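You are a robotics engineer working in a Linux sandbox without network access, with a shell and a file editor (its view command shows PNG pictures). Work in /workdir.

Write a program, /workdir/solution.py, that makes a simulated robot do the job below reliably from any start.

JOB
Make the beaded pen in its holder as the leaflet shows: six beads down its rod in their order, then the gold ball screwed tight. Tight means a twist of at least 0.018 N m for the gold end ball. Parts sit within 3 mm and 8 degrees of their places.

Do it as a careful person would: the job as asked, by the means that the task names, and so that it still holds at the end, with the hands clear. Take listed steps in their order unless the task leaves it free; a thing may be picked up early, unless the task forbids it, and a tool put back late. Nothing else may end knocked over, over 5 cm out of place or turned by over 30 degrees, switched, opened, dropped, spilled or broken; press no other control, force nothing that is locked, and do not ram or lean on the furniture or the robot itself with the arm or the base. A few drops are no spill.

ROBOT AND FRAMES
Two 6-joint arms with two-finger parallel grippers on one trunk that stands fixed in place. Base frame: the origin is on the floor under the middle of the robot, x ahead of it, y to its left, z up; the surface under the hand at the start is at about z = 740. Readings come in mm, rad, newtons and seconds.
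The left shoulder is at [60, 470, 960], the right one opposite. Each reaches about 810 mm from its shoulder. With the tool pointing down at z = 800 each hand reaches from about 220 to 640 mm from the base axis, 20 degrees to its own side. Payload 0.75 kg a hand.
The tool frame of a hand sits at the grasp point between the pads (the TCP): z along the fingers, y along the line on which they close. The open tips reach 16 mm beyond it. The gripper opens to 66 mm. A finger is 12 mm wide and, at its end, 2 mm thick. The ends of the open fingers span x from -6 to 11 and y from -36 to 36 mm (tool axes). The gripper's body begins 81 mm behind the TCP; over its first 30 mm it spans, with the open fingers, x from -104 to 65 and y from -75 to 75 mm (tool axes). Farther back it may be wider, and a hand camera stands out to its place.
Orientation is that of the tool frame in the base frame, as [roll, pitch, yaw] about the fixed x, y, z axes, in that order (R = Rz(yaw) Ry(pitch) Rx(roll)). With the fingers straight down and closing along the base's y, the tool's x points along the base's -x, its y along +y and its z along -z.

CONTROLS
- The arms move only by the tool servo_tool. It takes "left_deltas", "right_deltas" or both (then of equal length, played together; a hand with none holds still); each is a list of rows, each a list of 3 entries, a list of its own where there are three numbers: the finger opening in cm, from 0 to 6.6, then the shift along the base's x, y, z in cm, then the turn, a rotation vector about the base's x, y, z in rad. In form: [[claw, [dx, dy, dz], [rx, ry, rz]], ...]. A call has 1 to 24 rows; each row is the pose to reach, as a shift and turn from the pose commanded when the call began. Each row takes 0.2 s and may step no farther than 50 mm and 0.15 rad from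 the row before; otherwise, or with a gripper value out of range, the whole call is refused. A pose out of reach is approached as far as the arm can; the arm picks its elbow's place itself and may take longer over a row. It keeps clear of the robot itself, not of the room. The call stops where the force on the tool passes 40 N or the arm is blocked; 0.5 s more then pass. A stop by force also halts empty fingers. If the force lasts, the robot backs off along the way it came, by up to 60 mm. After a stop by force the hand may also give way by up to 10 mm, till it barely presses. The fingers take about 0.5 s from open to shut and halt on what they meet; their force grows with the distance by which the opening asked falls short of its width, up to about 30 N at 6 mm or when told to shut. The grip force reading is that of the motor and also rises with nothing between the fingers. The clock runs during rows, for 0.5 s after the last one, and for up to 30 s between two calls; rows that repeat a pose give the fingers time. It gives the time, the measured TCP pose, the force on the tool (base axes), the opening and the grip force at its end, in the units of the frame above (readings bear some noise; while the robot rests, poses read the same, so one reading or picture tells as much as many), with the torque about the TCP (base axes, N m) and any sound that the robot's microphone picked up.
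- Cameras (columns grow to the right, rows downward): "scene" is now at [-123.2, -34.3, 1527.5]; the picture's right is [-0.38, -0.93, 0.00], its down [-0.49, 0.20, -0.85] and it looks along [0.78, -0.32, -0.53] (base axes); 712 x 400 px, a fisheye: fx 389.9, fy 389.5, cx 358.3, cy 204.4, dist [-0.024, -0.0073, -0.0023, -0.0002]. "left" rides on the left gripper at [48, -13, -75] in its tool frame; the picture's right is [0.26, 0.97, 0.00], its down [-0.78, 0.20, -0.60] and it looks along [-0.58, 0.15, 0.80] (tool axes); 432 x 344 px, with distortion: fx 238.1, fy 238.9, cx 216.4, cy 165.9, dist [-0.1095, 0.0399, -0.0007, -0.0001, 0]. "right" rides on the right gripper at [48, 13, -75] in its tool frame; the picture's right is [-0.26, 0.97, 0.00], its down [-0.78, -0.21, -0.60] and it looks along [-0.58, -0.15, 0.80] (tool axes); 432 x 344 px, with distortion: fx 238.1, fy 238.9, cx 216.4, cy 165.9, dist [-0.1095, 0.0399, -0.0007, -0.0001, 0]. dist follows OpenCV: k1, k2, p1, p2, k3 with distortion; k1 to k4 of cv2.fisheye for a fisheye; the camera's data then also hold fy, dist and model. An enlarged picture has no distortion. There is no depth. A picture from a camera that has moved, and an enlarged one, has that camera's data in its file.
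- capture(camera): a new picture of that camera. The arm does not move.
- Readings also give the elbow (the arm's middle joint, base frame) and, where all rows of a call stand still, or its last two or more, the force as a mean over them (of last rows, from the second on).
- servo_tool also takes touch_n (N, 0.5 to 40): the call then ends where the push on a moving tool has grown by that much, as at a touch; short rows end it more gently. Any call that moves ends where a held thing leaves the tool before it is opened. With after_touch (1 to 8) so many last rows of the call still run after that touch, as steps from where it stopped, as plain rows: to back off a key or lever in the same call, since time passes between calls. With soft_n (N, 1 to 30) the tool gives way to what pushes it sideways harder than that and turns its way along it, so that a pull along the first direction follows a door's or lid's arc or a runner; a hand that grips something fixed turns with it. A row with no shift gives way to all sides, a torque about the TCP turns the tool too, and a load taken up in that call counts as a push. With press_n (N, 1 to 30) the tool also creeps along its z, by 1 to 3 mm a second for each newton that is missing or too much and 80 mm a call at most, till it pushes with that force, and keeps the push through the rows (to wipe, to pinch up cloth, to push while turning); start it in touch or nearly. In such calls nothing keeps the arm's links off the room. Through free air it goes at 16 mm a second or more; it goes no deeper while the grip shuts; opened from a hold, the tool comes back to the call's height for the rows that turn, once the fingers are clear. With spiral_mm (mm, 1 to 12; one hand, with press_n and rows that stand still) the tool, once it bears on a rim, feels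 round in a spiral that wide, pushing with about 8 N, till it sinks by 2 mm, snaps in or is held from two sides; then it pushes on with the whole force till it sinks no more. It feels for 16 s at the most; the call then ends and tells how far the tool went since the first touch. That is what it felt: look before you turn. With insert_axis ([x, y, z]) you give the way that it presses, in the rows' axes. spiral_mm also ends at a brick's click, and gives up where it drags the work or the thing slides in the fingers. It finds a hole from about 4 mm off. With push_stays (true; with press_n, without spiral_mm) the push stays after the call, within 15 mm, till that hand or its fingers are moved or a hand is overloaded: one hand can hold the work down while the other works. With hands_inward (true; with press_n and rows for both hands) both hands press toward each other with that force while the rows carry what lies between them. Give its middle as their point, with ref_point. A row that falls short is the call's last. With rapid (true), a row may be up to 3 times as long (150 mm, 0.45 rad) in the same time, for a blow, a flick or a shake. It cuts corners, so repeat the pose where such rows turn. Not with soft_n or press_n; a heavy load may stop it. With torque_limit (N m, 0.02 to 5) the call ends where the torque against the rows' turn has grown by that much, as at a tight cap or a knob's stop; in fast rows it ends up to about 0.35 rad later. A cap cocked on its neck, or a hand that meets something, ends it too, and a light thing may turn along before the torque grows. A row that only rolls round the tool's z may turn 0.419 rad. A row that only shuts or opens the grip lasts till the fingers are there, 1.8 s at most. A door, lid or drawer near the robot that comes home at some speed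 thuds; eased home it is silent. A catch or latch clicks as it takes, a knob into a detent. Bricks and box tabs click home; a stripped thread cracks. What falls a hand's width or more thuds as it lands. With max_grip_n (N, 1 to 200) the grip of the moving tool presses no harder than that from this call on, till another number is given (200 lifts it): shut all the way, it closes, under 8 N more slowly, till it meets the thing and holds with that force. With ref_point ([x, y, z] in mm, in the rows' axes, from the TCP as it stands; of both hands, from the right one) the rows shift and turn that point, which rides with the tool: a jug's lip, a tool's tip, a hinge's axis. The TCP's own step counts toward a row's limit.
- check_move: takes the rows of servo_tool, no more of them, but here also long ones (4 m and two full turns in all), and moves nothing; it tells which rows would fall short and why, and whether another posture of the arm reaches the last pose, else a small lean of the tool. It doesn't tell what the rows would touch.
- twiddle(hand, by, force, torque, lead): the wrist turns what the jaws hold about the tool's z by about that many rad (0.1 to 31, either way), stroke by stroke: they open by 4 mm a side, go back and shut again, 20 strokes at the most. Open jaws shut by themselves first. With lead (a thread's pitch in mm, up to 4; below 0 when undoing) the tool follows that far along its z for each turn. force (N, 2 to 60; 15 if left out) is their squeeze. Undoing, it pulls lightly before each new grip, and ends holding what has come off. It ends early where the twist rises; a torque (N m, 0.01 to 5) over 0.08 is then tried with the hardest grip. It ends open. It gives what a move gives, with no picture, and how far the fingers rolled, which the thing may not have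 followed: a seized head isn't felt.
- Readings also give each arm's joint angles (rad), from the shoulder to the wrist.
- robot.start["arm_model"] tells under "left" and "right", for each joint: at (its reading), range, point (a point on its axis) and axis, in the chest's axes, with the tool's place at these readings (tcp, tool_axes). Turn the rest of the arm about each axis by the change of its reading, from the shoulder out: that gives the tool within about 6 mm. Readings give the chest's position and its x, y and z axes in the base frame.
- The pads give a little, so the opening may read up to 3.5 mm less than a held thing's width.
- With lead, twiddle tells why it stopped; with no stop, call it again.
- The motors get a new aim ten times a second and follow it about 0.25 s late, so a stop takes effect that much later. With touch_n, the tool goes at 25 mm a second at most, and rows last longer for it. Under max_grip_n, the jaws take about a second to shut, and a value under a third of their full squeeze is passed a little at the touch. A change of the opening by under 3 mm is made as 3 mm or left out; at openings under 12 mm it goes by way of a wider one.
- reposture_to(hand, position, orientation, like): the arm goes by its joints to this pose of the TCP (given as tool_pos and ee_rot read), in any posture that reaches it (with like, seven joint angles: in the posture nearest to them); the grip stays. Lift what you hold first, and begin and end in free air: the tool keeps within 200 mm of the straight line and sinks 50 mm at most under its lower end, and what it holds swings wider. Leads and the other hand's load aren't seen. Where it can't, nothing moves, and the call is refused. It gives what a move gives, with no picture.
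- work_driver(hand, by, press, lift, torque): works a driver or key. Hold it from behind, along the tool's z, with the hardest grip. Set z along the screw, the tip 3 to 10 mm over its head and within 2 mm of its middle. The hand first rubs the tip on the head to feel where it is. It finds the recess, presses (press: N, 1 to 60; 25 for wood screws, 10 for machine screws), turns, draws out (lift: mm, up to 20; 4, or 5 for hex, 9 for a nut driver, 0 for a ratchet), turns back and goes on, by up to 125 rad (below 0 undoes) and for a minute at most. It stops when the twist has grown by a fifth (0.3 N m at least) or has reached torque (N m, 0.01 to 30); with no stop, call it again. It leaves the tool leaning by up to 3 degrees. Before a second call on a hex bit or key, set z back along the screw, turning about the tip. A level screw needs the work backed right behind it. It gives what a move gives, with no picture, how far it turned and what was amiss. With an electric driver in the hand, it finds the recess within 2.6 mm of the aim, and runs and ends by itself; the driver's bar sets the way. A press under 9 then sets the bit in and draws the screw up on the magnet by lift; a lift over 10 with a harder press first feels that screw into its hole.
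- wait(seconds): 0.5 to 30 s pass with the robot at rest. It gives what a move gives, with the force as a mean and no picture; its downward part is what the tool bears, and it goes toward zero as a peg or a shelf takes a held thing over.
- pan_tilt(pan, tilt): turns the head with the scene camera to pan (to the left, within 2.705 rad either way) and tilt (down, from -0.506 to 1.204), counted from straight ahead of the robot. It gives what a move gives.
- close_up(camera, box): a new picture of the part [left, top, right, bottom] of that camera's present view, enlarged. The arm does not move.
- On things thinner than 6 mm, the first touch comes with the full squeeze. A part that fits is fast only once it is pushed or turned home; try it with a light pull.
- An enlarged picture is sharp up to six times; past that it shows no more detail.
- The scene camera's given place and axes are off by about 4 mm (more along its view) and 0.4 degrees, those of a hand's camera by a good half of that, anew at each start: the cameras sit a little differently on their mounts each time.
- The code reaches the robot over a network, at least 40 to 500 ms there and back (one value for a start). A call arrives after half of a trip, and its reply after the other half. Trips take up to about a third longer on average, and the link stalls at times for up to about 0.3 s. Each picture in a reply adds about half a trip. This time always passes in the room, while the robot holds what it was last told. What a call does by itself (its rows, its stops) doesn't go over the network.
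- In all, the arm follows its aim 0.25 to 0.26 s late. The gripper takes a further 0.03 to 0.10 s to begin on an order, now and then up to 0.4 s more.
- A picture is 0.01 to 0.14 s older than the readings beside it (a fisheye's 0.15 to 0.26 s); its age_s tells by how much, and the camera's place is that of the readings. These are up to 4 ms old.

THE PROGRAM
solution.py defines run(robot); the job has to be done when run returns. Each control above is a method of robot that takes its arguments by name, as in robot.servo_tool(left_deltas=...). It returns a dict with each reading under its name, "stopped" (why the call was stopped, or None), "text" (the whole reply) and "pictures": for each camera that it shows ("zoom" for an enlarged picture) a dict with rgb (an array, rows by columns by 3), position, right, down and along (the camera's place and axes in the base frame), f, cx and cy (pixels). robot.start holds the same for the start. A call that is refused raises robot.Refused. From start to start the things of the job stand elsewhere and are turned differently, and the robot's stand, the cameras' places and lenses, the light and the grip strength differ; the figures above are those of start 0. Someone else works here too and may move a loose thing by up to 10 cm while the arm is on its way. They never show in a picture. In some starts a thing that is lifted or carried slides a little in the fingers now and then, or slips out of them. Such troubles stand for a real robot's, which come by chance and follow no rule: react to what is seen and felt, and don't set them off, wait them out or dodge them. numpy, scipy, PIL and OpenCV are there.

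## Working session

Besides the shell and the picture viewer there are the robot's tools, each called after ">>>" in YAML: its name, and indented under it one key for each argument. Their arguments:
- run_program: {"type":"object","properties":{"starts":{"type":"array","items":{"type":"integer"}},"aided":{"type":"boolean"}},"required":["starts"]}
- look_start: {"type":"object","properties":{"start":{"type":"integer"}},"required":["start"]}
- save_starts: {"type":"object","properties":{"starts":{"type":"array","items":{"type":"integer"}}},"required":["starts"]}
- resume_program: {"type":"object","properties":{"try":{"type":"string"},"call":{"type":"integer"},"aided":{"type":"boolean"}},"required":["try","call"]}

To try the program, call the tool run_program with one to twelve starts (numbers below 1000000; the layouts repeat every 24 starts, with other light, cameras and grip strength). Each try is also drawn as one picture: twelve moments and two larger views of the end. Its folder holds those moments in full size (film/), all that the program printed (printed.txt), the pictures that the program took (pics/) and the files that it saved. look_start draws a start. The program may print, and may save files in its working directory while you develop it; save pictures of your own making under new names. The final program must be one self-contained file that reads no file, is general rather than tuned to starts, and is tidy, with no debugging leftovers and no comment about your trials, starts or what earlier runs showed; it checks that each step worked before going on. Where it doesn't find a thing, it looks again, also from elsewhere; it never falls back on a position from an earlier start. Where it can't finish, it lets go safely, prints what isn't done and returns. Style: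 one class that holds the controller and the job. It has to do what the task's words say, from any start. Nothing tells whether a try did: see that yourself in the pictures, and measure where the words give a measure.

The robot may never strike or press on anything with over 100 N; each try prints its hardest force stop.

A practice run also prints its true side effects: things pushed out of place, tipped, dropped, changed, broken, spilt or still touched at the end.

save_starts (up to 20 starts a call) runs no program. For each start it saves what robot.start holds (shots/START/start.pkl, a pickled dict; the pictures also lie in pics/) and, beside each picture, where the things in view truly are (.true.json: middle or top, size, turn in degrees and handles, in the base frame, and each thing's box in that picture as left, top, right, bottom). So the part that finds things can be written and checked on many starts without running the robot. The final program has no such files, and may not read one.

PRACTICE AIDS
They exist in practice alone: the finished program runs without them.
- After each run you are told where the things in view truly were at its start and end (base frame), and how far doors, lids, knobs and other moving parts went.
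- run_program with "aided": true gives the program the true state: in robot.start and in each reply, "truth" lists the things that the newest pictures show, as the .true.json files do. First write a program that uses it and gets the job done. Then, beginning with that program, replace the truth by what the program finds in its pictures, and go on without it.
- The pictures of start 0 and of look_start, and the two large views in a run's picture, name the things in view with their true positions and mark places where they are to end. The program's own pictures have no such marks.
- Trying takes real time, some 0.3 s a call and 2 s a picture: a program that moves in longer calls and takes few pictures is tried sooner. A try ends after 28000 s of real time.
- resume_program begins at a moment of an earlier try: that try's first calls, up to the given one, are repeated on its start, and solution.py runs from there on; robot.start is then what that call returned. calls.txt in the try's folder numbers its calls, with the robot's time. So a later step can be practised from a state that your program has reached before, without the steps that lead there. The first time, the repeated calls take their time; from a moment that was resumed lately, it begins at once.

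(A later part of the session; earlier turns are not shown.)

>>> run_program:
  starts: [20,21,22,23,97,99,100,102,103,105,106,107]
  aided: false

```text
start 20: the program ran to its end; ended at 957 s after 660 calls; force stops 0; side effects: none; picture: runs/034_start20/film.png
truly, at the start (base frame, mm): white round bead middle [358.0, 33.0, 748.0], turned -144.0 degrees; teal faceted bead middle [569.0, 26.0, 747.0], turned 49.0 degrees; black flat bead middle [493.0, -178.0, 763.0], turned -81.0 degrees; pink ribbed bead middle [365.0, -42.0, 751.0], turned 147.0 degrees; yellow flat bead middle [434.0, -160.0, 763.0], turned -81.0 degrees; purple round bead middle [597.0, 134.0, 748.0], turned 23.0 degrees; gold end ball middle [423.0, 157.0, 760.0], turned 16.0 degrees; blue faceted bead middle [473.0, 150.0, 765.0], turned -87.0 degrees; bead board middle [446.0, 122.0, 752.0], turned -87.0 degrees; pink pen blank middle [475.0, -40.0, 829.0], turned -90.0 degrees; red round bead middle [451.0, -267.0, 766.0], turned -81.0 degrees; green ribbed bead middle [502.0, -231.0, 769.0], turned -81.0 degrees; bead board middle [470.0, -209.0, 752.0], turned -81.0 degrees
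truly, at the end (base frame, mm): white round bead middle [475.0, -40.0, 825.0], turned -168.0 degrees; teal faceted bead middle [475.0, -40.0, 841.0], turned 21.0 degrees; pink ribbed bead middle [475.0, -40.0, 869.0], turned 135.0 degrees; yellow flat bead middle [475.0, -40.0, 885.0], turned 148.0 degrees; purple round bead middle [475.0, -40.0, 898.0], turned 8.0 degrees; gold end ball middle [475.0, -40.0, 915.0], turned -149.0 degrees; white supply box middle [550.0, 460.0, 767.0], turned -87.0 degrees; brown supply box middle [560.0, -540.0, 767.0], turned -94.0 degrees; bead board middle [469.0, -209.0, 752.0], turned -81.0 degrees; blue faceted bead middle [473.0, 150.0, 765.0], turned -87.0 degrees
The pen is finished.

start 21: the program ran to its end; ended at 789 s after 645 calls; force stops 0; side effects: none; picture: runs/034_start21/film.png
truly, at the start (base frame, mm): teal faceted bead middle [486.0, 116.0, 750.0], turned 78.0 degrees; black flat bead middle [538.0, -134.0, 763.0], turned -99.0 degrees; pink ribbed bead middle [607.0, 201.0, 751.0], turned -109.0 degrees; purple round bead middle [369.0, 209.0, 748.0], turned 168.0 degrees; gold end ball middle [362.0, 7.0, 748.0], turned 145.0 degrees; pink pen blank middle [475.0, 60.0, 829.0], turned -90.0 degrees; red round bead middle [470.0, -205.0, 766.0], turned -99.0 degrees; green ribbed bead middle [530.0, -187.0, 769.0], turned -99.0 degrees; bead board middle [506.0, -156.0, 752.0], turned -99.0 degrees; bead board middle [463.0, 251.0, 752.0], turned -82.0 degrees; blue faceted bead middle [487.0, 281.0, 765.0], turned -82.0 degrees; brown supply box middle [560.0, -440.0, 767.0], turned -94.0 degrees; leaflet middle [755.0, 31.0, 873.0], turned -102.0 degrees
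truly, at the end (base frame, mm): teal faceted bead middle [475.0, 60.0, 841.0], turned -57.0 degrees; black flat bead middle [475.0, 60.0, 854.0], turned -12.0 degrees; pink ribbed bead middle [475.0, 59.0, 869.0], turned -116.0 degrees; yellow flat bead middle [475.0, 59.0, 885.0], turned 57.0 degrees; purple round bead middle [475.0, 59.0, 898.0], turned -44.0 degrees; gold end ball middle [475.0, 59.0, 915.0], turned 126.0 degrees; brown supply box middle [560.0, -440.0, 767.0], turned -94.0 degrees; white supply box middle [550.0, 560.0, 767.0], turned -87.0 degrees; bead board middle [463.0, 251.0, 752.0], turned -82.0 degrees
The pen is finished.

start 22: the program ran to its end; ended at 933 s after 533 calls; force stops 0; side effects: pen board left tipped; picture: runs/034_start22/film.png
truly, at the start (base frame, mm): teal faceted bead middle [400.0, 269.0, 747.0], turned 72.0 degrees; black flat bead middle [478.0, -219.0, 763.0], turned -104.0 degrees; pink ribbed bead middle [495.0, 113.0, 770.0], turned 137.0 degrees; yellow flat bead middle [430.0, -179.0, 763.0], turned -104.0 degrees; purple round bead middle [480.0, 255.0, 748.0], turned -12.0 degrees; gold end ball middle [513.0, -80.0, 748.0], turned -61.0 degrees; red round bead middle [404.0, -284.0, 766.0], turned -104.0 degrees; green ribbed bead middle [465.0, -271.0, 769.0], turned -104.0 degrees; bead board middle [444.0, -238.0, 752.0], turned -104.0 degrees; pink pen blank middle [475.0, -40.0, 829.0], turned -90.0 degrees; brown supply box middle [560.0, -540.0, 767.0], turned -94.0 degrees; bead board middle [512.0, 166.0, 752.0], turned -79.0 degrees; blue faceted bead middle [534.0, 198.0, 765.0], turned -79.0 degrees
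truly, at the end (base frame, mm): teal faceted bead middle [474.0, -40.0, 841.0], turned -43.0 degrees; pink ribbed bead middle [581.0, -164.0, 752.0], turned -11.0 degrees; yellow flat bead middle [428.0, -201.0, 763.0], turned -98.0 degrees; purple round bead middle [480.0, 255.0, 748.0], turned -12.0 degrees; white supply box middle [550.0, 460.0, 767.0], turned -87.0 degrees; green ribbed bead middle [466.0, -291.0, 769.0], turned -102.0 degrees; red round bead middle [406.0, -306.0, 766.0], turned -102.0 degrees; brown supply box middle [560.0, -540.0, 767.0], turned -94.0 degrees; bead board middle [444.0, -260.0, 752.0], turned -101.0 degrees
Setback: the left arm stopped short: stopped in row 7 (left hand): the held thing left the tool; the commanded pose is now the measured one
Setback: the left arm stopped short: stopped in row 4 (left hand): the held thing left the tool; the commanded pose is now the measured one
Setback: the right arm stopped short: stopped in row 6 (right hand): the held thing left the tool; the commanded pose is now the measured one
Setback: the part isn't in the fingers
Setback: the right arm stopped short: stopped in row 1 (right hand): the held thing left the tool; the commanded pose is now the measured one
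Setback: the left arm stopped short: stopped in row 1 (left hand): the held thing left the tool; the commanded pose is now the measured one
Setback: the pink ribbed bead isn't where it seemed to be
Setback: the pink ribbed bead isn't where it seemed to be
Setback: the pink ribbed bead isn't where it seemed to be
Setback: the pink ribbed bead is nowhere to be seen
Not done (the pink ribbed bead is nowhere to be seen). Still to be fitted: pink ribbed bead, yellow flat bead, purple round bead, gold end ball

start 23: the program ran to its end; ended at 791 s after 655 calls; force stops 0; side effects: none; picture: runs/034_start23/film.png
truly, at the start (base frame, mm): white round bead middle [418.0, 14.0, 748.0], turned 87.0 degrees; teal faceted bead middle [367.0, -221.0, 747.0], turned 151.0 degrees; black flat bead middle [583.0, -177.0, 763.0], turned -70.0 degrees; pink ribbed bead middle [581.0, 47.0, 751.0], turned 78.0 degrees; yellow flat bead middle [521.0, -170.0, 763.0], turned -70.0 degrees; purple round bead middle [565.0, -42.0, 748.0], turned 119.0 degrees; pink pen blank middle [475.0, -40.0, 829.0], turned -90.0 degrees; red round bead middle [558.0, -272.0, 766.0], turned -70.0 degrees; bead board middle [566.0, -212.0, 752.0], turned -70.0 degrees; blue faceted bead middle [475.0, 191.0, 765.0], turned -61.0 degrees; green ribbed bead middle [602.0, -227.0, 769.0], turned -70.0 degrees; bead board middle [464.0, 154.0, 752.0], turned -61.0 degrees
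truly, at the end (base frame, mm): white round bead middle [475.0, -40.0, 825.0], turned 91.0 degrees; teal faceted bead middle [475.0, -40.0, 841.0], turned -30.0 degrees; pink ribbed bead middle [475.0, -40.0, 869.0], turned 52.0 degrees; yellow flat bead middle [475.0, -40.0, 885.0], turned -66.0 degrees; purple round bead middle [475.0, -40.0, 898.0], turned 81.0 degrees; gold end ball middle [474.0, -40.0, 915.0], turned 165.0 degrees; white supply box middle [550.0, 460.0, 767.0], turned -87.0 degrees; brown supply box middle [560.0, -540.0, 767.0], turned -94.0 degrees; green ribbed bead middle [601.0, -227.0, 769.0], turned -70.0 degrees; blue faceted bead middle [475.0, 191.0, 765.0], turned -61.0 degrees; bead board middle [566.0, -211.0, 752.0], turned -70.0 degrees
Setback: the right arm stopped short: stopped in row 4 (right hand): the held thing left the tool; the commanded pose is now the measured one
Setback: the right arm stopped short: stopped in row 1 (right hand): the held thing left the tool; the commanded pose is now the measured one
The pen is finished.

start 97: the program ran to its end; ended at 851 s after 708 calls; force stops 0; side effects: none; picture: runs/034_start97/film.png
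truly, at the start (base frame, mm): white round bead middle [328.0, -77.0, 749.0], turned 128.0 degrees; black flat bead middle [453.0, 11.0, 763.0], turned -79.0 degrees; pink ribbed bead middle [618.0, 179.0, 751.0], turned -121.0 degrees; yellow flat bead middle [393.0, 27.0, 763.0], turned -79.0 degrees; purple round bead middle [417.0, 261.0, 748.0], turned 157.0 degrees; gold end ball middle [456.0, 342.0, 748.0], turned 30.0 degrees; red round bead middle [413.0, -79.0, 766.0], turned -79.0 degrees; blue faceted bead middle [553.0, 372.0, 765.0], turned -90.0 degrees; green ribbed bead middle [463.0, -42.0, 769.0], turned -79.0 degrees; bead board middle [525.0, 345.0, 752.0], turned -90.0 degrees; bead board middle [430.0, -21.0, 752.0], turned -79.0 degrees
truly, at the end (base frame, mm): white round bead middle [525.0, 160.0, 825.0], turned -111.0 degrees; teal faceted bead middle [525.0, 160.0, 841.0], turned -126.0 degrees; black flat bead middle [525.0, 160.0, 854.0], turned -65.0 degrees; pink ribbed bead middle [525.0, 160.0, 869.0], turned -77.0 degrees; yellow flat bead middle [525.0, 160.0, 885.0], turned -73.0 degrees; purple round bead middle [525.0, 159.0, 898.0], turned -20.0 degrees; gold end ball middle [525.0, 160.0, 915.0], turned -64.0 degrees; blue faceted bead middle [553.0, 372.0, 765.0], turned -90.0 degrees; brown supply box middle [610.0, -340.0, 767.0], turned -94.0 degrees; bead board middle [525.0, 345.0, 752.0], turned -90.0 degrees
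Setback: the left arm stopped short: stopped in row 4 (left hand): the held thing left the tool; the commanded pose is now the measured one
Setback: the left arm stopped short: stopped in row 4 (left hand): the held thing left the tool; the commanded pose is now the measured one
Setback: the left arm stopped short: stopped in row 4 (left hand): the held thing left the tool; the commanded pose is now the measured one
The pen is finished.

start 99: the program ran to its end; ended at 1241 s after 791 calls; force stops 0; side effects: none; picture: runs/034_start99/film.png
truly, at the start (base frame, mm): white round bead middle [423.0, 52.0, 749.0], turned -47.0 degrees; black flat bead middle [549.0, -145.0, 763.0], turned -102.0 degrees; pink ribbed bead middle [617.0, 127.0, 751.0], turned 36.0 degrees; yellow flat bead middle [500.0, -107.0, 763.0], turned -102.0 degrees; purple round bead middle [400.0, -33.0, 748.0], turned 105.0 degrees; gold end ball middle [601.0, 272.0, 748.0], turned 33.0 degrees; red round bead middle [477.0, -213.0, 766.0], turned -102.0 degrees; pink pen blank middle [525.0, 60.0, 829.0], turned -90.0 degrees; bead board middle [516.0, -166.0, 752.0], turned -102.0 degrees; green ribbed bead middle [538.0, -198.0, 769.0], turned -102.0 degrees; bead board middle [525.0, 245.0, 752.0], turned -90.0 degrees; blue faceted bead middle [553.0, 272.0, 765.0], turned -90.0 degrees
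truly, at the end (base frame, mm): white round bead middle [525.0, 60.0, 825.0], turned 98.0 degrees; teal faceted bead middle [525.0, 60.0, 841.0], turned -99.0 degrees; black flat bead middle [525.0, 60.0, 854.0], turned 26.0 degrees; pink ribbed bead middle [525.0, 60.0, 869.0], turned 26.0 degrees; yellow flat bead middle [525.0, 60.0, 885.0], turned -154.0 degrees; purple round bead middle [525.0, 60.0, 898.0], turned 121.0 degrees; gold end ball middle [525.0, 60.0, 915.0], turned -80.0 degrees; brown supply box middle [610.0, -440.0, 767.0], turned -94.0 degrees; blue faceted bead middle [553.0, 272.0, 765.0], turned -90.0 degrees; white supply box middle [600.0, 560.0, 767.0], turned -87.0 degrees; bead board middle [525.0, 245.0, 752.0], turned -90.0 degrees
Setback: a pose is out of reach
The pen is finished.

start 100: the program ran to its end; ended at 714 s after 601 calls; force stops 0; side effects: none; picture: runs/034_start100/film.png
truly, at the start (base frame, mm): white round bead middle [382.0, -209.0, 748.0], turned -68.0 degrees; teal faceted bead middle [496.0, 245.0, 747.0], turned -168.0 degrees; black flat bead middle [561.0, -220.0, 763.0], turned -66.0 degrees; yellow flat bead middle [499.0, -218.0, 763.0], turned -66.0 degrees; purple round bead middle [538.0, 18.0, 748.0], turned -65.0 degrees; gold end ball middle [429.0, 252.0, 748.0], turned 66.0 degrees; pink pen blank middle [475.0, -40.0, 829.0], turned -90.0 degrees; bead board middle [539.0, 129.0, 752.0], turned -121.0 degrees; blue faceted bead middle [577.0, 138.0, 765.0], turned -121.0 degrees; red round bead middle [543.0, -316.0, 766.0], turned -66.0 degrees; bead board middle [546.0, -256.0, 752.0], turned -66.0 degrees; green ribbed bead middle [583.0, -269.0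, 769.0], turned -66.0 degrees
truly, at the end (base frame, mm): white round bead middle [476.0, -40.0, 825.0], turned 137.0 degrees; teal faceted bead middle [476.0, -40.0, 841.0], turned 61.0 degrees; black flat bead middle [476.0, -40.0, 854.0], turned -47.0 degrees; pink ribbed bead middle [476.0, -40.0, 869.0], turned -36.0 degrees; yellow flat bead middle [476.0, -40.0, 885.0], turned -24.0 degrees; purple round bead middle [476.0, -40.0, 898.0], turned -38.0 degrees; gold end ball middle [476.0, -40.0, 915.0], turned -158.0 degrees; white supply box middle [550.0, 460.0, 767.0], turned -87.0 degrees; brown supply box middle [560.0, -540.0, 767.0], turned -94.0 degrees; bead board middle [546.0, -257.0, 752.0], turned -65.0 degrees
The pen is finished.

start 102: the program ran to its end; ended at 848 s after 710 calls; force stops 0; side effects: none; picture: runs/034_start102/film.png
truly, at the start (base frame, mm): teal faceted bead middle [533.0, 12.0, 747.0], turned -83.0 degrees; black flat bead middle [507.0, -175.0, 763.0], turned -87.0 degrees; pink ribbed bead middle [369.0, -3.0, 751.0], turned 70.0 degrees; yellow flat bead middle [449.0, -151.0, 763.0], turned -87.0 degrees; purple round bead middle [392.0, -119.0, 748.0], turned -156.0 degrees; gold end ball middle [370.0, 134.0, 748.0], turned -102.0 degrees; red round bead middle [455.0, -259.0, 766.0], turned -87.0 degrees; green ribbed bead middle [509.0, -229.0, 769.0], turned -87.0 degrees; bead board middle [480.0, -203.0, 752.0], turned -87.0 degrees; bead board middle [475.0, 145.0, 752.0], turned -90.0 degrees; blue faceted bead middle [503.0, 172.0, 765.0], turned -90.0 degrees; pink pen blank middle [475.0, -40.0, 829.0], turned -90.0 degrees; brown supply box middle [560.0,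 -540.0, 767.0], turned -94.0 degrees
truly, at the end (base frame, mm): teal faceted bead middle [475.0, -40.0, 841.0], turned -93.0 degrees; pink ribbed bead middle [475.0, -40.0, 869.0], turned 66.0 degrees; yellow flat bead middle [475.0, -40.0, 885.0], turned -65.0 degrees; purple round bead middle [475.0, -40.0, 898.0], turned -161.0 degrees; gold end ball middle [475.0, -40.0, 915.0], turned -161.0 degrees; white supply box middle [550.0, 460.0, 767.0], turned -87.0 degrees; brown supply box middle [560.0, -540.0, 767.0], turned -94.0 degrees; blue faceted bead middle [503.0, 172.0, 765.0], turned -90.0 degrees; bead board middle [478.0, -205.0, 752.0], turned -87.0 degrees
Setback: the white round bead isn't where it seemed to be
The pen is finished.

start 103: the program ran to its end; ended at 1066 s after 721 calls; force stops 0; side effects: none; picture: runs/034_start103/film.png
truly, at the start (base frame, mm): teal faceted bead middle [567.0, 53.0, 747.0], turned -125.0 degrees; black flat bead middle [427.0, -262.0, 763.0], turned -64.0 degrees; yellow flat bead middle [364.0, -262.0, 763.0], turned -64.0 degrees; purple round bead middle [380.0, 165.0, 748.0], turned 60.0 degrees; gold end ball middle [455.0, 162.0, 748.0], turned -90.0 degrees; blue faceted bead middle [503.0, 72.0, 765.0], turned -90.0 degrees; bead board middle [475.0, 45.0, 752.0], turned -90.0 degrees; pink pen blank middle [475.0, -140.0, 829.0], turned -90.0 degrees; red round bead middle [412.0, -359.0, 766.0], turned -64.0 degrees; green ribbed bead middle [451.0, -310.0, 769.0], turned -64.0 degrees; bead board middle [413.0, -298.0, 752.0], turned -64.0 degrees; brown supply box middle [560.0, -640.0, 767.0], turned -94.0 degrees; white supply box middle [550.0, 360.0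, 767.0], turned -87.0 degrees
truly, at the end (base frame, mm): teal faceted bead middle [475.0, -140.0, 841.0], turned -27.0 degrees; pink ribbed bead middle [475.0, -140.0, 869.0], turned 168.0 degrees; yellow flat bead middle [475.0, -140.0, 885.0], turned 147.0 degrees; purple round bead middle [475.0, -140.0, 898.0], turned 36.0 degrees; gold end ball middle [475.0, -140.0, 915.0], turned -148.0 degrees; white supply box middle [550.0, 360.0, 767.0], turned -87.0 degrees; bead board middle [413.0, -298.0, 752.0], turned -63.0 degrees; brown supply box middle [560.0, -640.0, 767.0], turned -94.0 degrees
The pen is finished.

start 105: the program ran to its end; ended at 793 s after 663 calls; force stops 0; side effects: none; picture: runs/034_start105/film.png
truly, at the start (base frame, mm): white round bead middle [401.0, -14.0, 748.0], turned -176.0 degrees; teal faceted bead middle [515.0, 142.0, 747.0], turned -144.0 degrees; black flat bead middle [546.0, -73.0, 763.0], turned -60.0 degrees; pink ribbed bead middle [592.0, 148.0, 751.0], turned 51.0 degrees; yellow flat bead middle [484.0, -78.0, 763.0], turned -60.0 degrees; purple round bead middle [438.0, 140.0, 748.0], turned -179.0 degrees; gold end ball middle [492.0, 350.0, 748.0], turned -139.0 degrees; bead board middle [525.0, 245.0, 752.0], turned -90.0 degrees; blue faceted bead middle [553.0, 272.0, 765.0], turned -90.0 degrees; pink pen blank middle [525.0, 60.0, 829.0], turned -90.0 degrees; red round bead middle [537.0, -171.0, 766.0], turned -60.0 degrees; bead board middle [535.0, -111.0, 752.0], turned -60.0 degrees; green ribbed bead middle [573.0, -120.0, 769.0], turned -60.0 degrees
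truly, at the end (base frame, mm): white round bead middle [525.0, 60.0, 825.0], turned -150.0 degrees; teal faceted bead middle [525.0, 60.0, 841.0], turned -109.0 degrees; black flat bead middle [525.0, 60.0, 854.0], turned -49.0 degrees; pink ribbed bead middle [525.0, 60.0, 869.0], turned 29.0 degrees; yellow flat bead middle [525.0, 60.0, 885.0], turned -106.0 degrees; purple round bead middle [525.0, 60.0, 898.0], turned -96.0 degrees; gold end ball middle [525.0, 60.0, 915.0], turned -159.0 degrees; brown supply box middle [610.0, -440.0, 767.0], turned -94.0 degrees; blue faceted bead middle [553.0, 272.0, 765.0], turned -90.0 degrees; white supply box middle [600.0, 560.0, 767.0], turned -87.0 degrees; bead board middle [525.0, 245.0, 752.0], turned -90.0 degrees
The pen is finished.

start 106: the program ran to its end; ended at 819 s after 620 calls; force stops 0; side effects: none; picture: runs/034_start106/film.png
truly, at the start (base frame, mm): white round bead middle [480.0, -80.0, 748.0], turned -98.0 degrees; teal faceted bead middle [565.0, 61.0, 747.0], turned 21.0 degrees; black flat bead middle [452.0, -170.0, 763.0], turned -95.0 degrees; yellow flat bead middle [399.0, -139.0, 763.0], turned -95.0 degrees; purple round bead middle [475.0, 77.0, 748.0], turned -52.0 degrees; red round bead middle [390.0, -247.0, 766.0], turned -95.0 degrees; green ribbed bead middle [448.0, -224.0, 769.0], turned -95.0 degrees; bead board middle [422.0, -195.0, 752.0], turned -95.0 degrees; pink pen blank middle [475.0, 10.0, 829.0], turned -90.0 degrees; bead board middle [475.0, 195.0, 752.0], turned -90.0 degrees; blue faceted bead middle [503.0, 222.0, 765.0], turned -90.0 degrees
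truly, at the end (base frame, mm): teal faceted bead middle [475.0, 10.0, 841.0], turned 21.0 degrees; black flat bead middle [475.0, 10.0, 854.0], turned 29.0 degrees; pink ribbed bead middle [475.0, 10.0, 869.0], turned 144.0 degrees; yellow flat bead middle [475.0, 10.0, 885.0], turned 125.0 degrees; purple round bead middle [475.0, 10.0, 898.0], turned -6.0 degrees; gold end ball middle [475.0, 10.0, 915.0], turned -8.0 degrees; white supply box middle [550.0, 510.0, 767.0], turned -87.0 degrees; brown supply box middle [560.0, -490.0, 767.0], turned -94.0 degrees; blue faceted bead middle [503.0, 222.0, 765.0], turned -90.0 degrees; green ribbed bead middle [447.0, -226.0, 769.0], turned -95.0 degrees; red round bead middle [389.0, -248.0, 766.0], turned -95.0 degrees; bead board middle [475.0, 195.0, 752.0], turned -90.0 degrees
The pen is finished.

start 107: the program ran to its end; ended at 935 s after 652 calls; force stops 0; side effects: none; picture: runs/034_start107/film.png
truly, at the start (base frame, mm): white round bead middle [485.0, -57.0, 748.0], turned -85.0 degrees; teal faceted bead middle [428.0, -32.0, 747.0], turned -82.0 degrees; black flat bead middle [411.0, -182.0, 763.0], turned -127.0 degrees; pink ribbed bead middle [576.0, 169.0, 751.0], turned 28.0 degrees; yellow flat bead middle [383.0, -127.0, 763.0], turned -127.0 degrees; purple round bead middle [379.0, 32.0, 748.0], turned 69.0 degrees; gold end ball middle [466.0, 85.0, 748.0], turned -54.0 degrees; green ribbed bead middle [379.0, -226.0, 769.0], turned -127.0 degrees; red round bead middle [318.0, -213.0, 766.0], turned -127.0 degrees; bead board middle [373.0, -187.0, 752.0], turned -127.0 degrees; pink pen blank middle [475.0, 10.0, 829.0], turned -90.0 degrees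; brown supply box middle [560.0, -490.0, 767.0], turned -94.0 degrees; bead board middle [475.0, 195.0, 752.0], turned -90.0 degrees; blue faceted bead middle [503.0, 222.0, 765.0], turned -90.0 degrees
truly, at the end (base frame, mm): teal faceted bead middle [475.0, 10.0, 841.0], turned -128.0 degrees; black flat bead middle [475.0, 10.0, 854.0], turned 62.0 degrees; pink ribbed bead middle [475.0, 10.0, 869.0], turned 9.0 degrees; yellow flat bead middle [475.0, 10.0, 885.0], turned -118.0 degrees; purple round bead middle [475.0, 10.0, 898.0], turned 168.0 degrees; gold end ball middle [475.0, 10.0, 915.0], turned -63.0 degrees; white supply box middle [550.0, 510.0, 767.0], turned -87.0 degrees; brown supply box middle [560.0, -490.0, 767.0], turned -94.0 degrees; blue faceted bead middle [503.0, 222.0, 765.0], turned -90.0 degrees; green ribbed bead middle [378.0, -225.0, 769.0], turned -127.0 degrees; bead board middle [475.0, 195.0, 752.0], turned -90.0 degrees
Setback: the purple round bead isn't where it seemed to be
The pen is finished.
```

View /workdir/runs/034_start22/film.png

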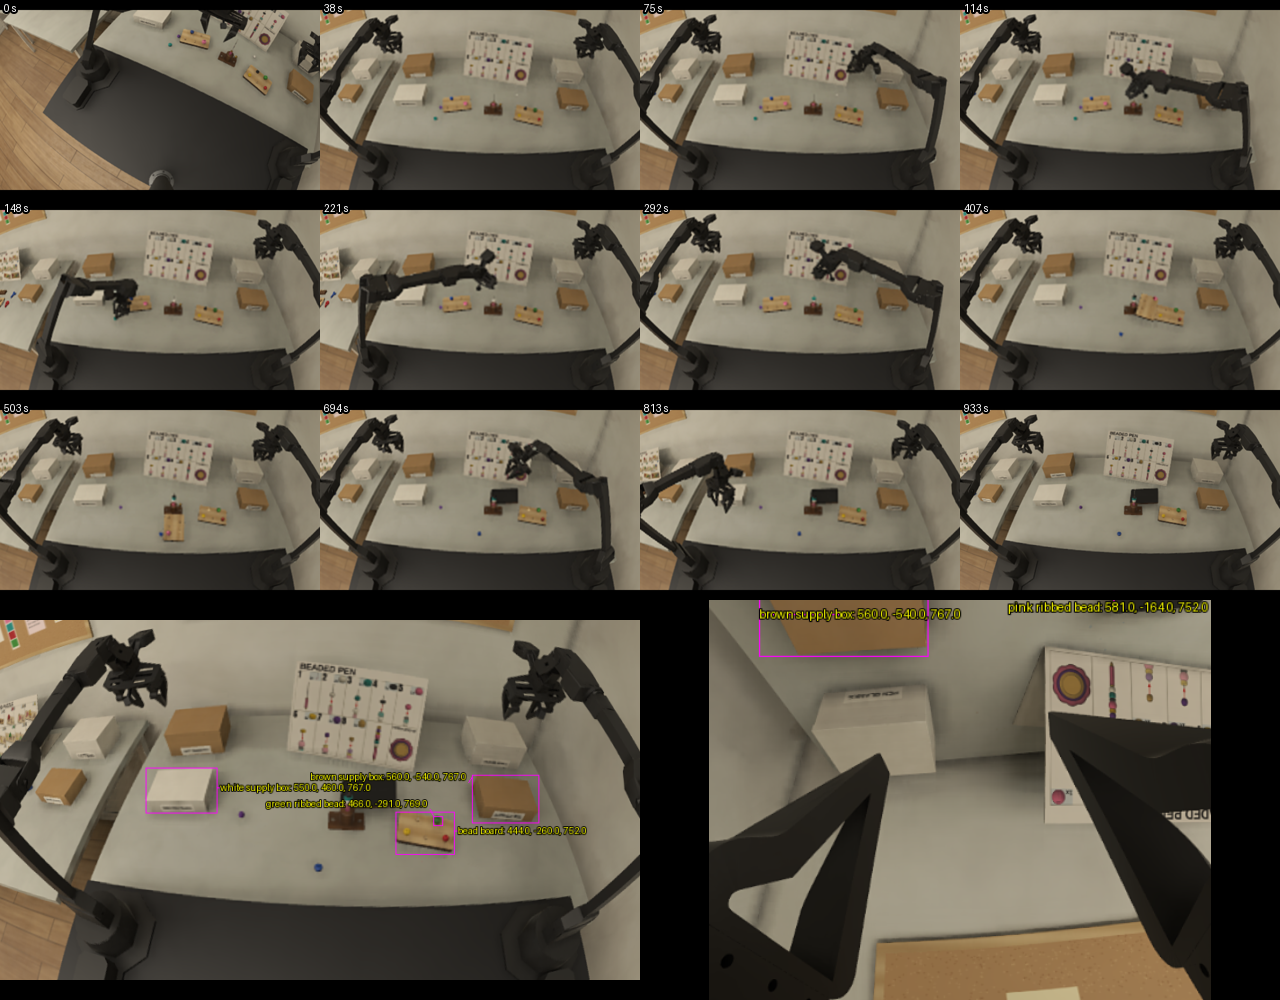

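```bash
cd /workdir && ls runs/034_start22 runs/034_start22/film && ls runs/034_start22/pics | wc -l && head -c 1500 runs/034_start22/calls.txt && grep -n -i "left the tool\|thud\|stopped" runs/034_start22/calls.txt | cut -c1-260 | head -20
```

```text
runs/034_start22:
calls.txt
film
film.png
pics
printed.txt
solution.py

runs/034_start22/film:
00_0s.png
01_38s.png
02_75s.png
03_114s.png
04_148s.png
05_221s.png
06_292s.png
07_407s.png
08_503s.png
09_694s.png
10_813s.png
11_933s.png
358
1 1.9 s reposture_to
2 3.1 s servo_tool
3 4.2 s servo_tool
4 4.5 s close_up
5 5.8 s servo_tool
6 6.1 s close_up
7 7.5 s reposture_to
8 8.7 s servo_tool
9 9.9 s servo_tool
10 10.1 s close_up
11 11.4 s servo_tool
12 11.7 s close_up
13 13.5 s pan_tilt
14 13.8 s capture
15 14.2 s close_up
16 14.7 s close_up
17 16.2 s close_up
18 16.6 s close_up
19 26.5 s servo_tool
20 27.6 s servo_tool
21 29.0 s servo_tool
22 29.3 s close_up
23 31.9 s servo_tool
24 32.2 s close_up
25 34.5 s servo_tool
26 37.9 s servo_tool
27 39.1 s servo_tool
28 41.9 s servo_tool
29 43.1 s servo_tool
30 44.5 s servo_tool
31 44.7 s close_up
32 47.3 s servo_tool
33 47.6 s close_up
34 49.9 s servo_tool
35 52.9 s servo_tool
36 54.1 s servo_tool
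37 54.3 s close_up
38 54.8 s close_up
39 64.1 s servo_tool
40 66.1 s servo_tool
41 66.4 s close_up
42 74.7 s servo_tool
43 75.7 s servo_tool
44 77.9 s servo_tool
45 78.1 s close_up
46 80.2 s servo_tool
47 80.4 s close_up
48 82.0 s servo_tool
49 83.2 s servo_tool
50 83.5 s close_up
51 85.5 s servo_tool
52 87.3 s servo_tool
53 88.8 s servo_tool
54 89.1 s close_up
55 94.9 s servo_tool
56 96.3 s servo_tool
57 97.5 s servo_tool
58 98.9 s servo_tool
59 99.2 s close_up
60 101.7 s servo_tool
61 101.9 s close_up
62 103.8 s servo_tool
63 105.2 s servo_tool
64 105.5 s close_up
65 107.1 s servo_tool
66 108.3 s servo_tool
67 109.9 s servo_tool
68 111.3 s servo_tool
69 112.6 s servo_tool
70 114.0 s servo_tool
71 114.3 s close_up
72 115.4 s servo_tool
73 116.6 s servo_tool
74 119.8 s servo_t
```

```bash
cd /workdir && awk '$2>290 && $2<520' runs/034_start22/calls.txt | tr '\n' ';' ; echo; ls runs/034_start22/pics | grep png | sed -n 60,130p | tr '\n' ' '; cat dev/mont.py
```

```text
155 292.2 s servo_tool;156 293.6 s servo_tool;157 295.0 s servo_tool;158 295.3 s close_up;159 297.6 s servo_tool;160 297.9 s close_up;161 299.7 s servo_tool;162 300.9 s servo_tool;163 301.1 s close_up;164 302.7 s servo_tool;165 303.9 s servo_tool;166 305.1 s servo_tool;167 306.3 s servo_tool;168 307.5 s servo_tool;169 309.0 s servo_tool;170 311.3 s servo_tool;171 311.6 s close_up;172 313.6 s servo_tool;173 314.9 s servo_tool;174 315.2 s close_up;175 317.5 s servo_tool;176 317.7 s close_up;177 319.7 s servo_tool;178 321.1 s servo_tool;179 321.3 s close_up;180 322.9 s servo_tool;181 324.9 s servo_tool;182 326.5 s servo_tool;183 326.8 s close_up;184 328.8 s servo_tool;185 330.1 s servo_tool;186 330.4 s close_up;187 332.6 s servo_tool;188 332.9 s close_up;189 334.9 s servo_tool;190 336.3 s servo_tool;191 337.4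 s servo_tool;192 338.6 s servo_tool;193 338.9 s close_up;194 340.6 s servo_tool;195 341.9 s servo_tool;196 343.1 s servo_tool;197 344.3 s servo_tool;198 346.1 s servo_tool;199 347.7 s servo_tool;200 349.2 s servo_tool;201 350.8 s servo_tool;202 351.1 s close_up;203 352.3 s servo_tool;204 353.4 s servo_tool;205 356.8 s servo_tool;206 358.0 s servo_tool;207 358.2 s close_up;208 358.6 s close_up;209 364.7 s close_up;210 365.1 s close_up;211 365.6 s close_up;212 376.4 s servo_tool;213 378.4 s servo_tool;214 378.6 s close_up;215 380.6 s servo_tool;216 380.9 s close_up;217 382.5 s servo_tool;218 383.8 s servo_tool;219 384.0 s close_up;220 385.8 s servo_tool;221 387.4 s servo_tool;222 389.0 s servo_tool;223 389.2 s close_up;224 393.7 s servo_tool;225 395.1 s servo_tool;226 396.5 s servo_tool;227 396.8 s close_up;228 399.0 s servo_tool;229 399.3 s close_up;230 401.3 s servo_tool;231 402.3 s servo_tool;232 403.5 s servo_tool;233 407.0 s servo_tool;234 408.1 s servo_tool;235 409.1 s reposture_to;236 409.4 s close_up;237 409.8 s close_up;238 415.6 s close_up;239 418.5 s servo_tool;240 420.5 s servo_tool;241 420.7 s close_up;242 428.4 s servo_tool;243 430.4 s servo_tool;244 430.7 s close_up;245 431.3 s close_up;246 439.7 s servo_tool;247 441.9 s servo_tool;248 443.9 s servo_tool;249 444.1 s close_up;250 446.6 s close_up;251 450.4 s servo_tool;252 452.4 s servo_tool;253 452.7 s close_up;254 454.6 s servo_tool;255 454.9 s close_up;256 456.7 s servo_tool;257 458.5 s servo_tool;258 460.1 s servo_tool;259 460.3 s close_up;260 468.7 s servo_tool;261 470.9 s servo_tool;262 472.8 s servo_tool;263 474.4 s servo_tool;264 475.8 s servo_tool;265 477.2 s servo_tool;266 478.6 s servo_tool;267 480.0 s servo_tool;268 481.4 s servo_tool;269 482.6 s servo_tool;270 484.0 s servo_tool;271 485.6 s servo_tool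;272 486.7 s servo_tool;273 487.9 s servo_tool;274 493.5 s servo_tool;275 494.7 s servo_tool;276 495.7 s reposture_to;277 496.0 s close_up;278 496.4 s close_up;279 502.9 s close_up;280 507.0 s servo_tool;281 509.0 s servo_tool;282 509.2 s close_up;283 518.2 s servo_tool;
192_zoom.png 201_zoom.png 204_zoom.png 206_zoom.png 209_zoom.png 214_zoom.png 217_zoom.png 219_zoom.png 224_zoom.png 234_zoom.png 239_zoom.png 240_zoom.png 241_zoom.png 243_zoom.png 244_zoom.png 247_zoom.png 249_zoom.png 252_zoom.png 257_zoom.png 261_zoom.png 263_zoom.png 271_zoom.png 272_zoom.png 273_zoom.png 276_zoom.png 280_zoom.png 281_zoom.png 285_zoom.png 286_zoom.png 290_zoom.png 292_zoom.png 296_zoom.png 315_zoom.png 316_zoom.png 317_zoom.png 321_zoom.png 324_zoom.png 326_zoom.png 328_zoom.png 333_zoom.png 337_zoom.png 339_zoom.png 344_zoom.png 349_zoom.png 353_zoom.png 360_zoom.png 361_zoom.png 362_zoom.png 365_zoom.png 370_zoom.png 372_zoom.png 375_zoom.png 379_zoom.png 383_zoom.png 391_zoom.png 392_zoom.png 393_zoom.png 396_zoom.png 399_zoom.png 402_zoom.png 405_zoom.png 408_zoom.png 412_zoom.png 417_zoom.png 420_zoom.png 423_zoom.png 426_zoom.png 429_zoom.png 432_zoom.png 436_zoom.png 437_zoom.png import sys,cv2,numpy as np
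def mont(files,out,cols=3,h=460,label=True):
    ims=[]
    for f in files:
        im=cv2.imread(f) if isinstance(f,str) else f
        s=min(h/im.shape[0],h*1.3/im.shape[1]); im=cv2.resize(im,None,fx=s,fy=s,interpolation=cv2.INTER_AREA if s<1 else cv2.INTER_CUBIC)
        if label and isinstance(f,str): cv2.putText(im,f.split('/')[-1][:-4],(3,16),0,0.5,(0,255,255),1)
        ims.append(im)
    W=max(i.shape[1] for i in ims);H=max(i.shape[0] for i in ims)
    rows=(len(ims)+cols-1)//cols; M=np.zeros((rows*H,cols*W,3),np.uint8)
    for k,im in enumerate(ims): M[k//cols*H:k//cols*H+im.shape[0],k%cols*W:k%cols*W+im.shape[1]]=im
    cv2.imwrite(out,M)
if __name__=='__main__':
    mont(sys.argv[4:],sys.argv[1],int(sys.argv[2]),int(sys.argv[3]))
```

```bash
cd /workdir && python3 - <<'E'
import glob
calls=[l.split() for l in open('runs/034_start22/calls.txt')]
cu=[(int(c[0]),c[1]) for c in calls if c[3]=='close_up']
z=sorted(glob.glob('runs/034_start22/pics/*_zoom.png'))
print(len(cu),len(z))
for a,b in zip(cu,z):
    if 200<a[0]<340: print(a,b.split('/')[-1],end='; ')
E
```

```text
175 175
(202, '351.1') 234_zoom.png; (207, '358.2') 239_zoom.png; (208, '358.6') 240_zoom.png; (209, '364.7') 241_zoom.png; (210, '365.1') 243_zoom.png; (211, '365.6') 244_zoom.png; (214, '378.6') 247_zoom.png; (216, '380.9') 249_zoom.png; (219, '384.0') 252_zoom.png; (223, '389.2') 257_zoom.png; (227, '396.8') 261_zoom.png; (229, '399.3') 263_zoom.png; (236, '409.4') 271_zoom.png; (237, '409.8') 272_zoom.png; (238, '415.6') 273_zoom.png; (241, '420.7') 276_zoom.png; (244, '430.7') 280_zoom.png; (245, '431.3') 281_zoom.png; (249, '444.1') 285_zoom.png; (250, '446.6') 286_zoom.png; (253, '452.7') 290_zoom.png; (255, '454.9') 292_zoom.png; (259, '460.3') 296_zoom.png; (277, '496.0') 315_zoom.png;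 (278, '496.4') 316_zoom.png; (279, '502.9') 317_zoom.png; (282, '509.2') 321_zoom.png; (285, '520.4') 324_zoom.png; (287, '522.7') 326_zoom.png; (289, '524.6') 328_zoom.png; (293, '530.0') 333_zoom.png; (297, '537.5') 337_zoom.png; (299, '540.0') 339_zoom.png; (304, '546.1') 344_zoom.png; (309, '553.8') 349_zoom.png; (312, '559.8') 353_zoom.png; (319, '569.0') 360_zoom.png; (320, '569.5') 361_zoom.png; (321, '576.5') 362_zoom.png; (324, '582.0') 365_zoom.png; (328, '594.1') 370_zoom.png; (330, '596.6') 372_zoom.png; (333, '599.9') 375_zoom.png; (337, '606.1') 379_zoom.png; 
```

```bash
cd /workdir/runs/034_start22/pics && python3 /workdir/dev/mont.py /tmp/m22.png 4 330 247_zoom.png 249_zoom.png 252_zoom.png 257_zoom.png 261_zoom.png 263_zoom.png 272_zoom.png 276_zoom.png 290_zoom.png 292_zoom.png 296_zoom.png 316_zoom.png
```

```text
(no output)
```

View /tmp/m22.png

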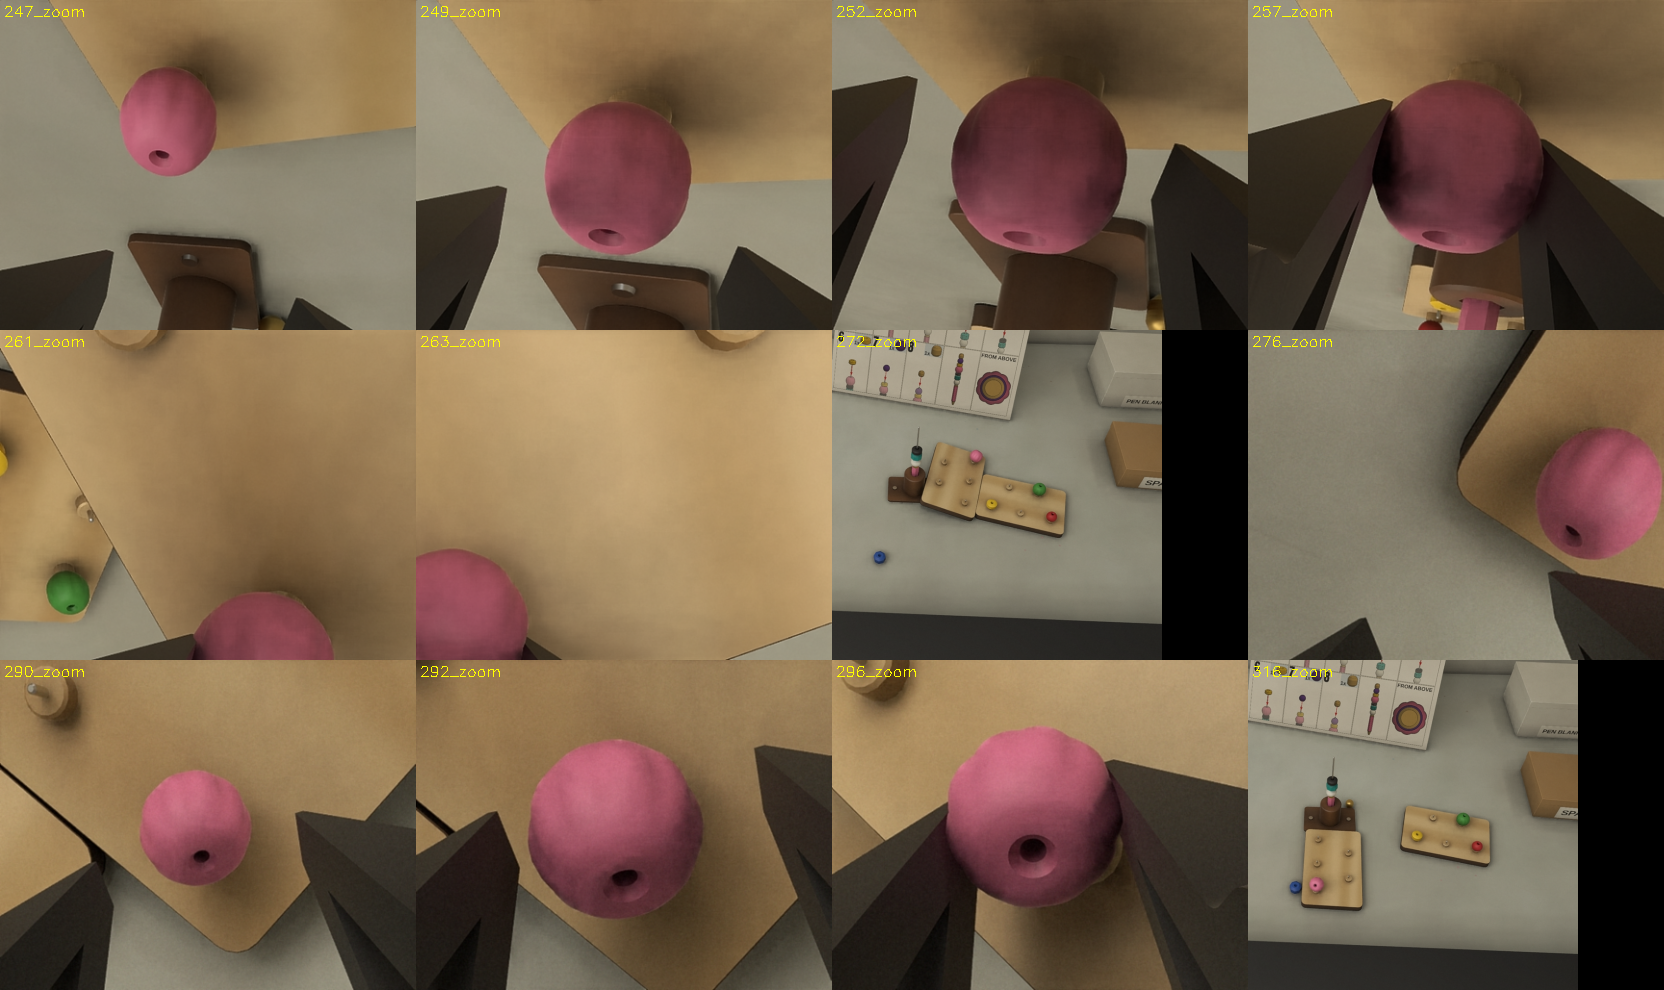

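>>> save_starts:
  starts: [22,46,70,94,118]

```text
shots/22: start.pkl, pics/000_scene.true.json, pics/000_right.true.json, pics/000_left.true.json
shots/46: start.pkl, pics/000_scene.true.json, pics/000_right.true.json, pics/000_left.true.json
shots/70: start.pkl, pics/000_scene.true.json, pics/000_right.true.json, pics/000_left.true.json
shots/94: start.pkl, pics/000_scene.true.json, pics/000_right.true.json, pics/000_left.true.json
shots/118: start.pkl, pics/000_scene.true.json, pics/000_right.true.json, pics/000_left.true.json
```

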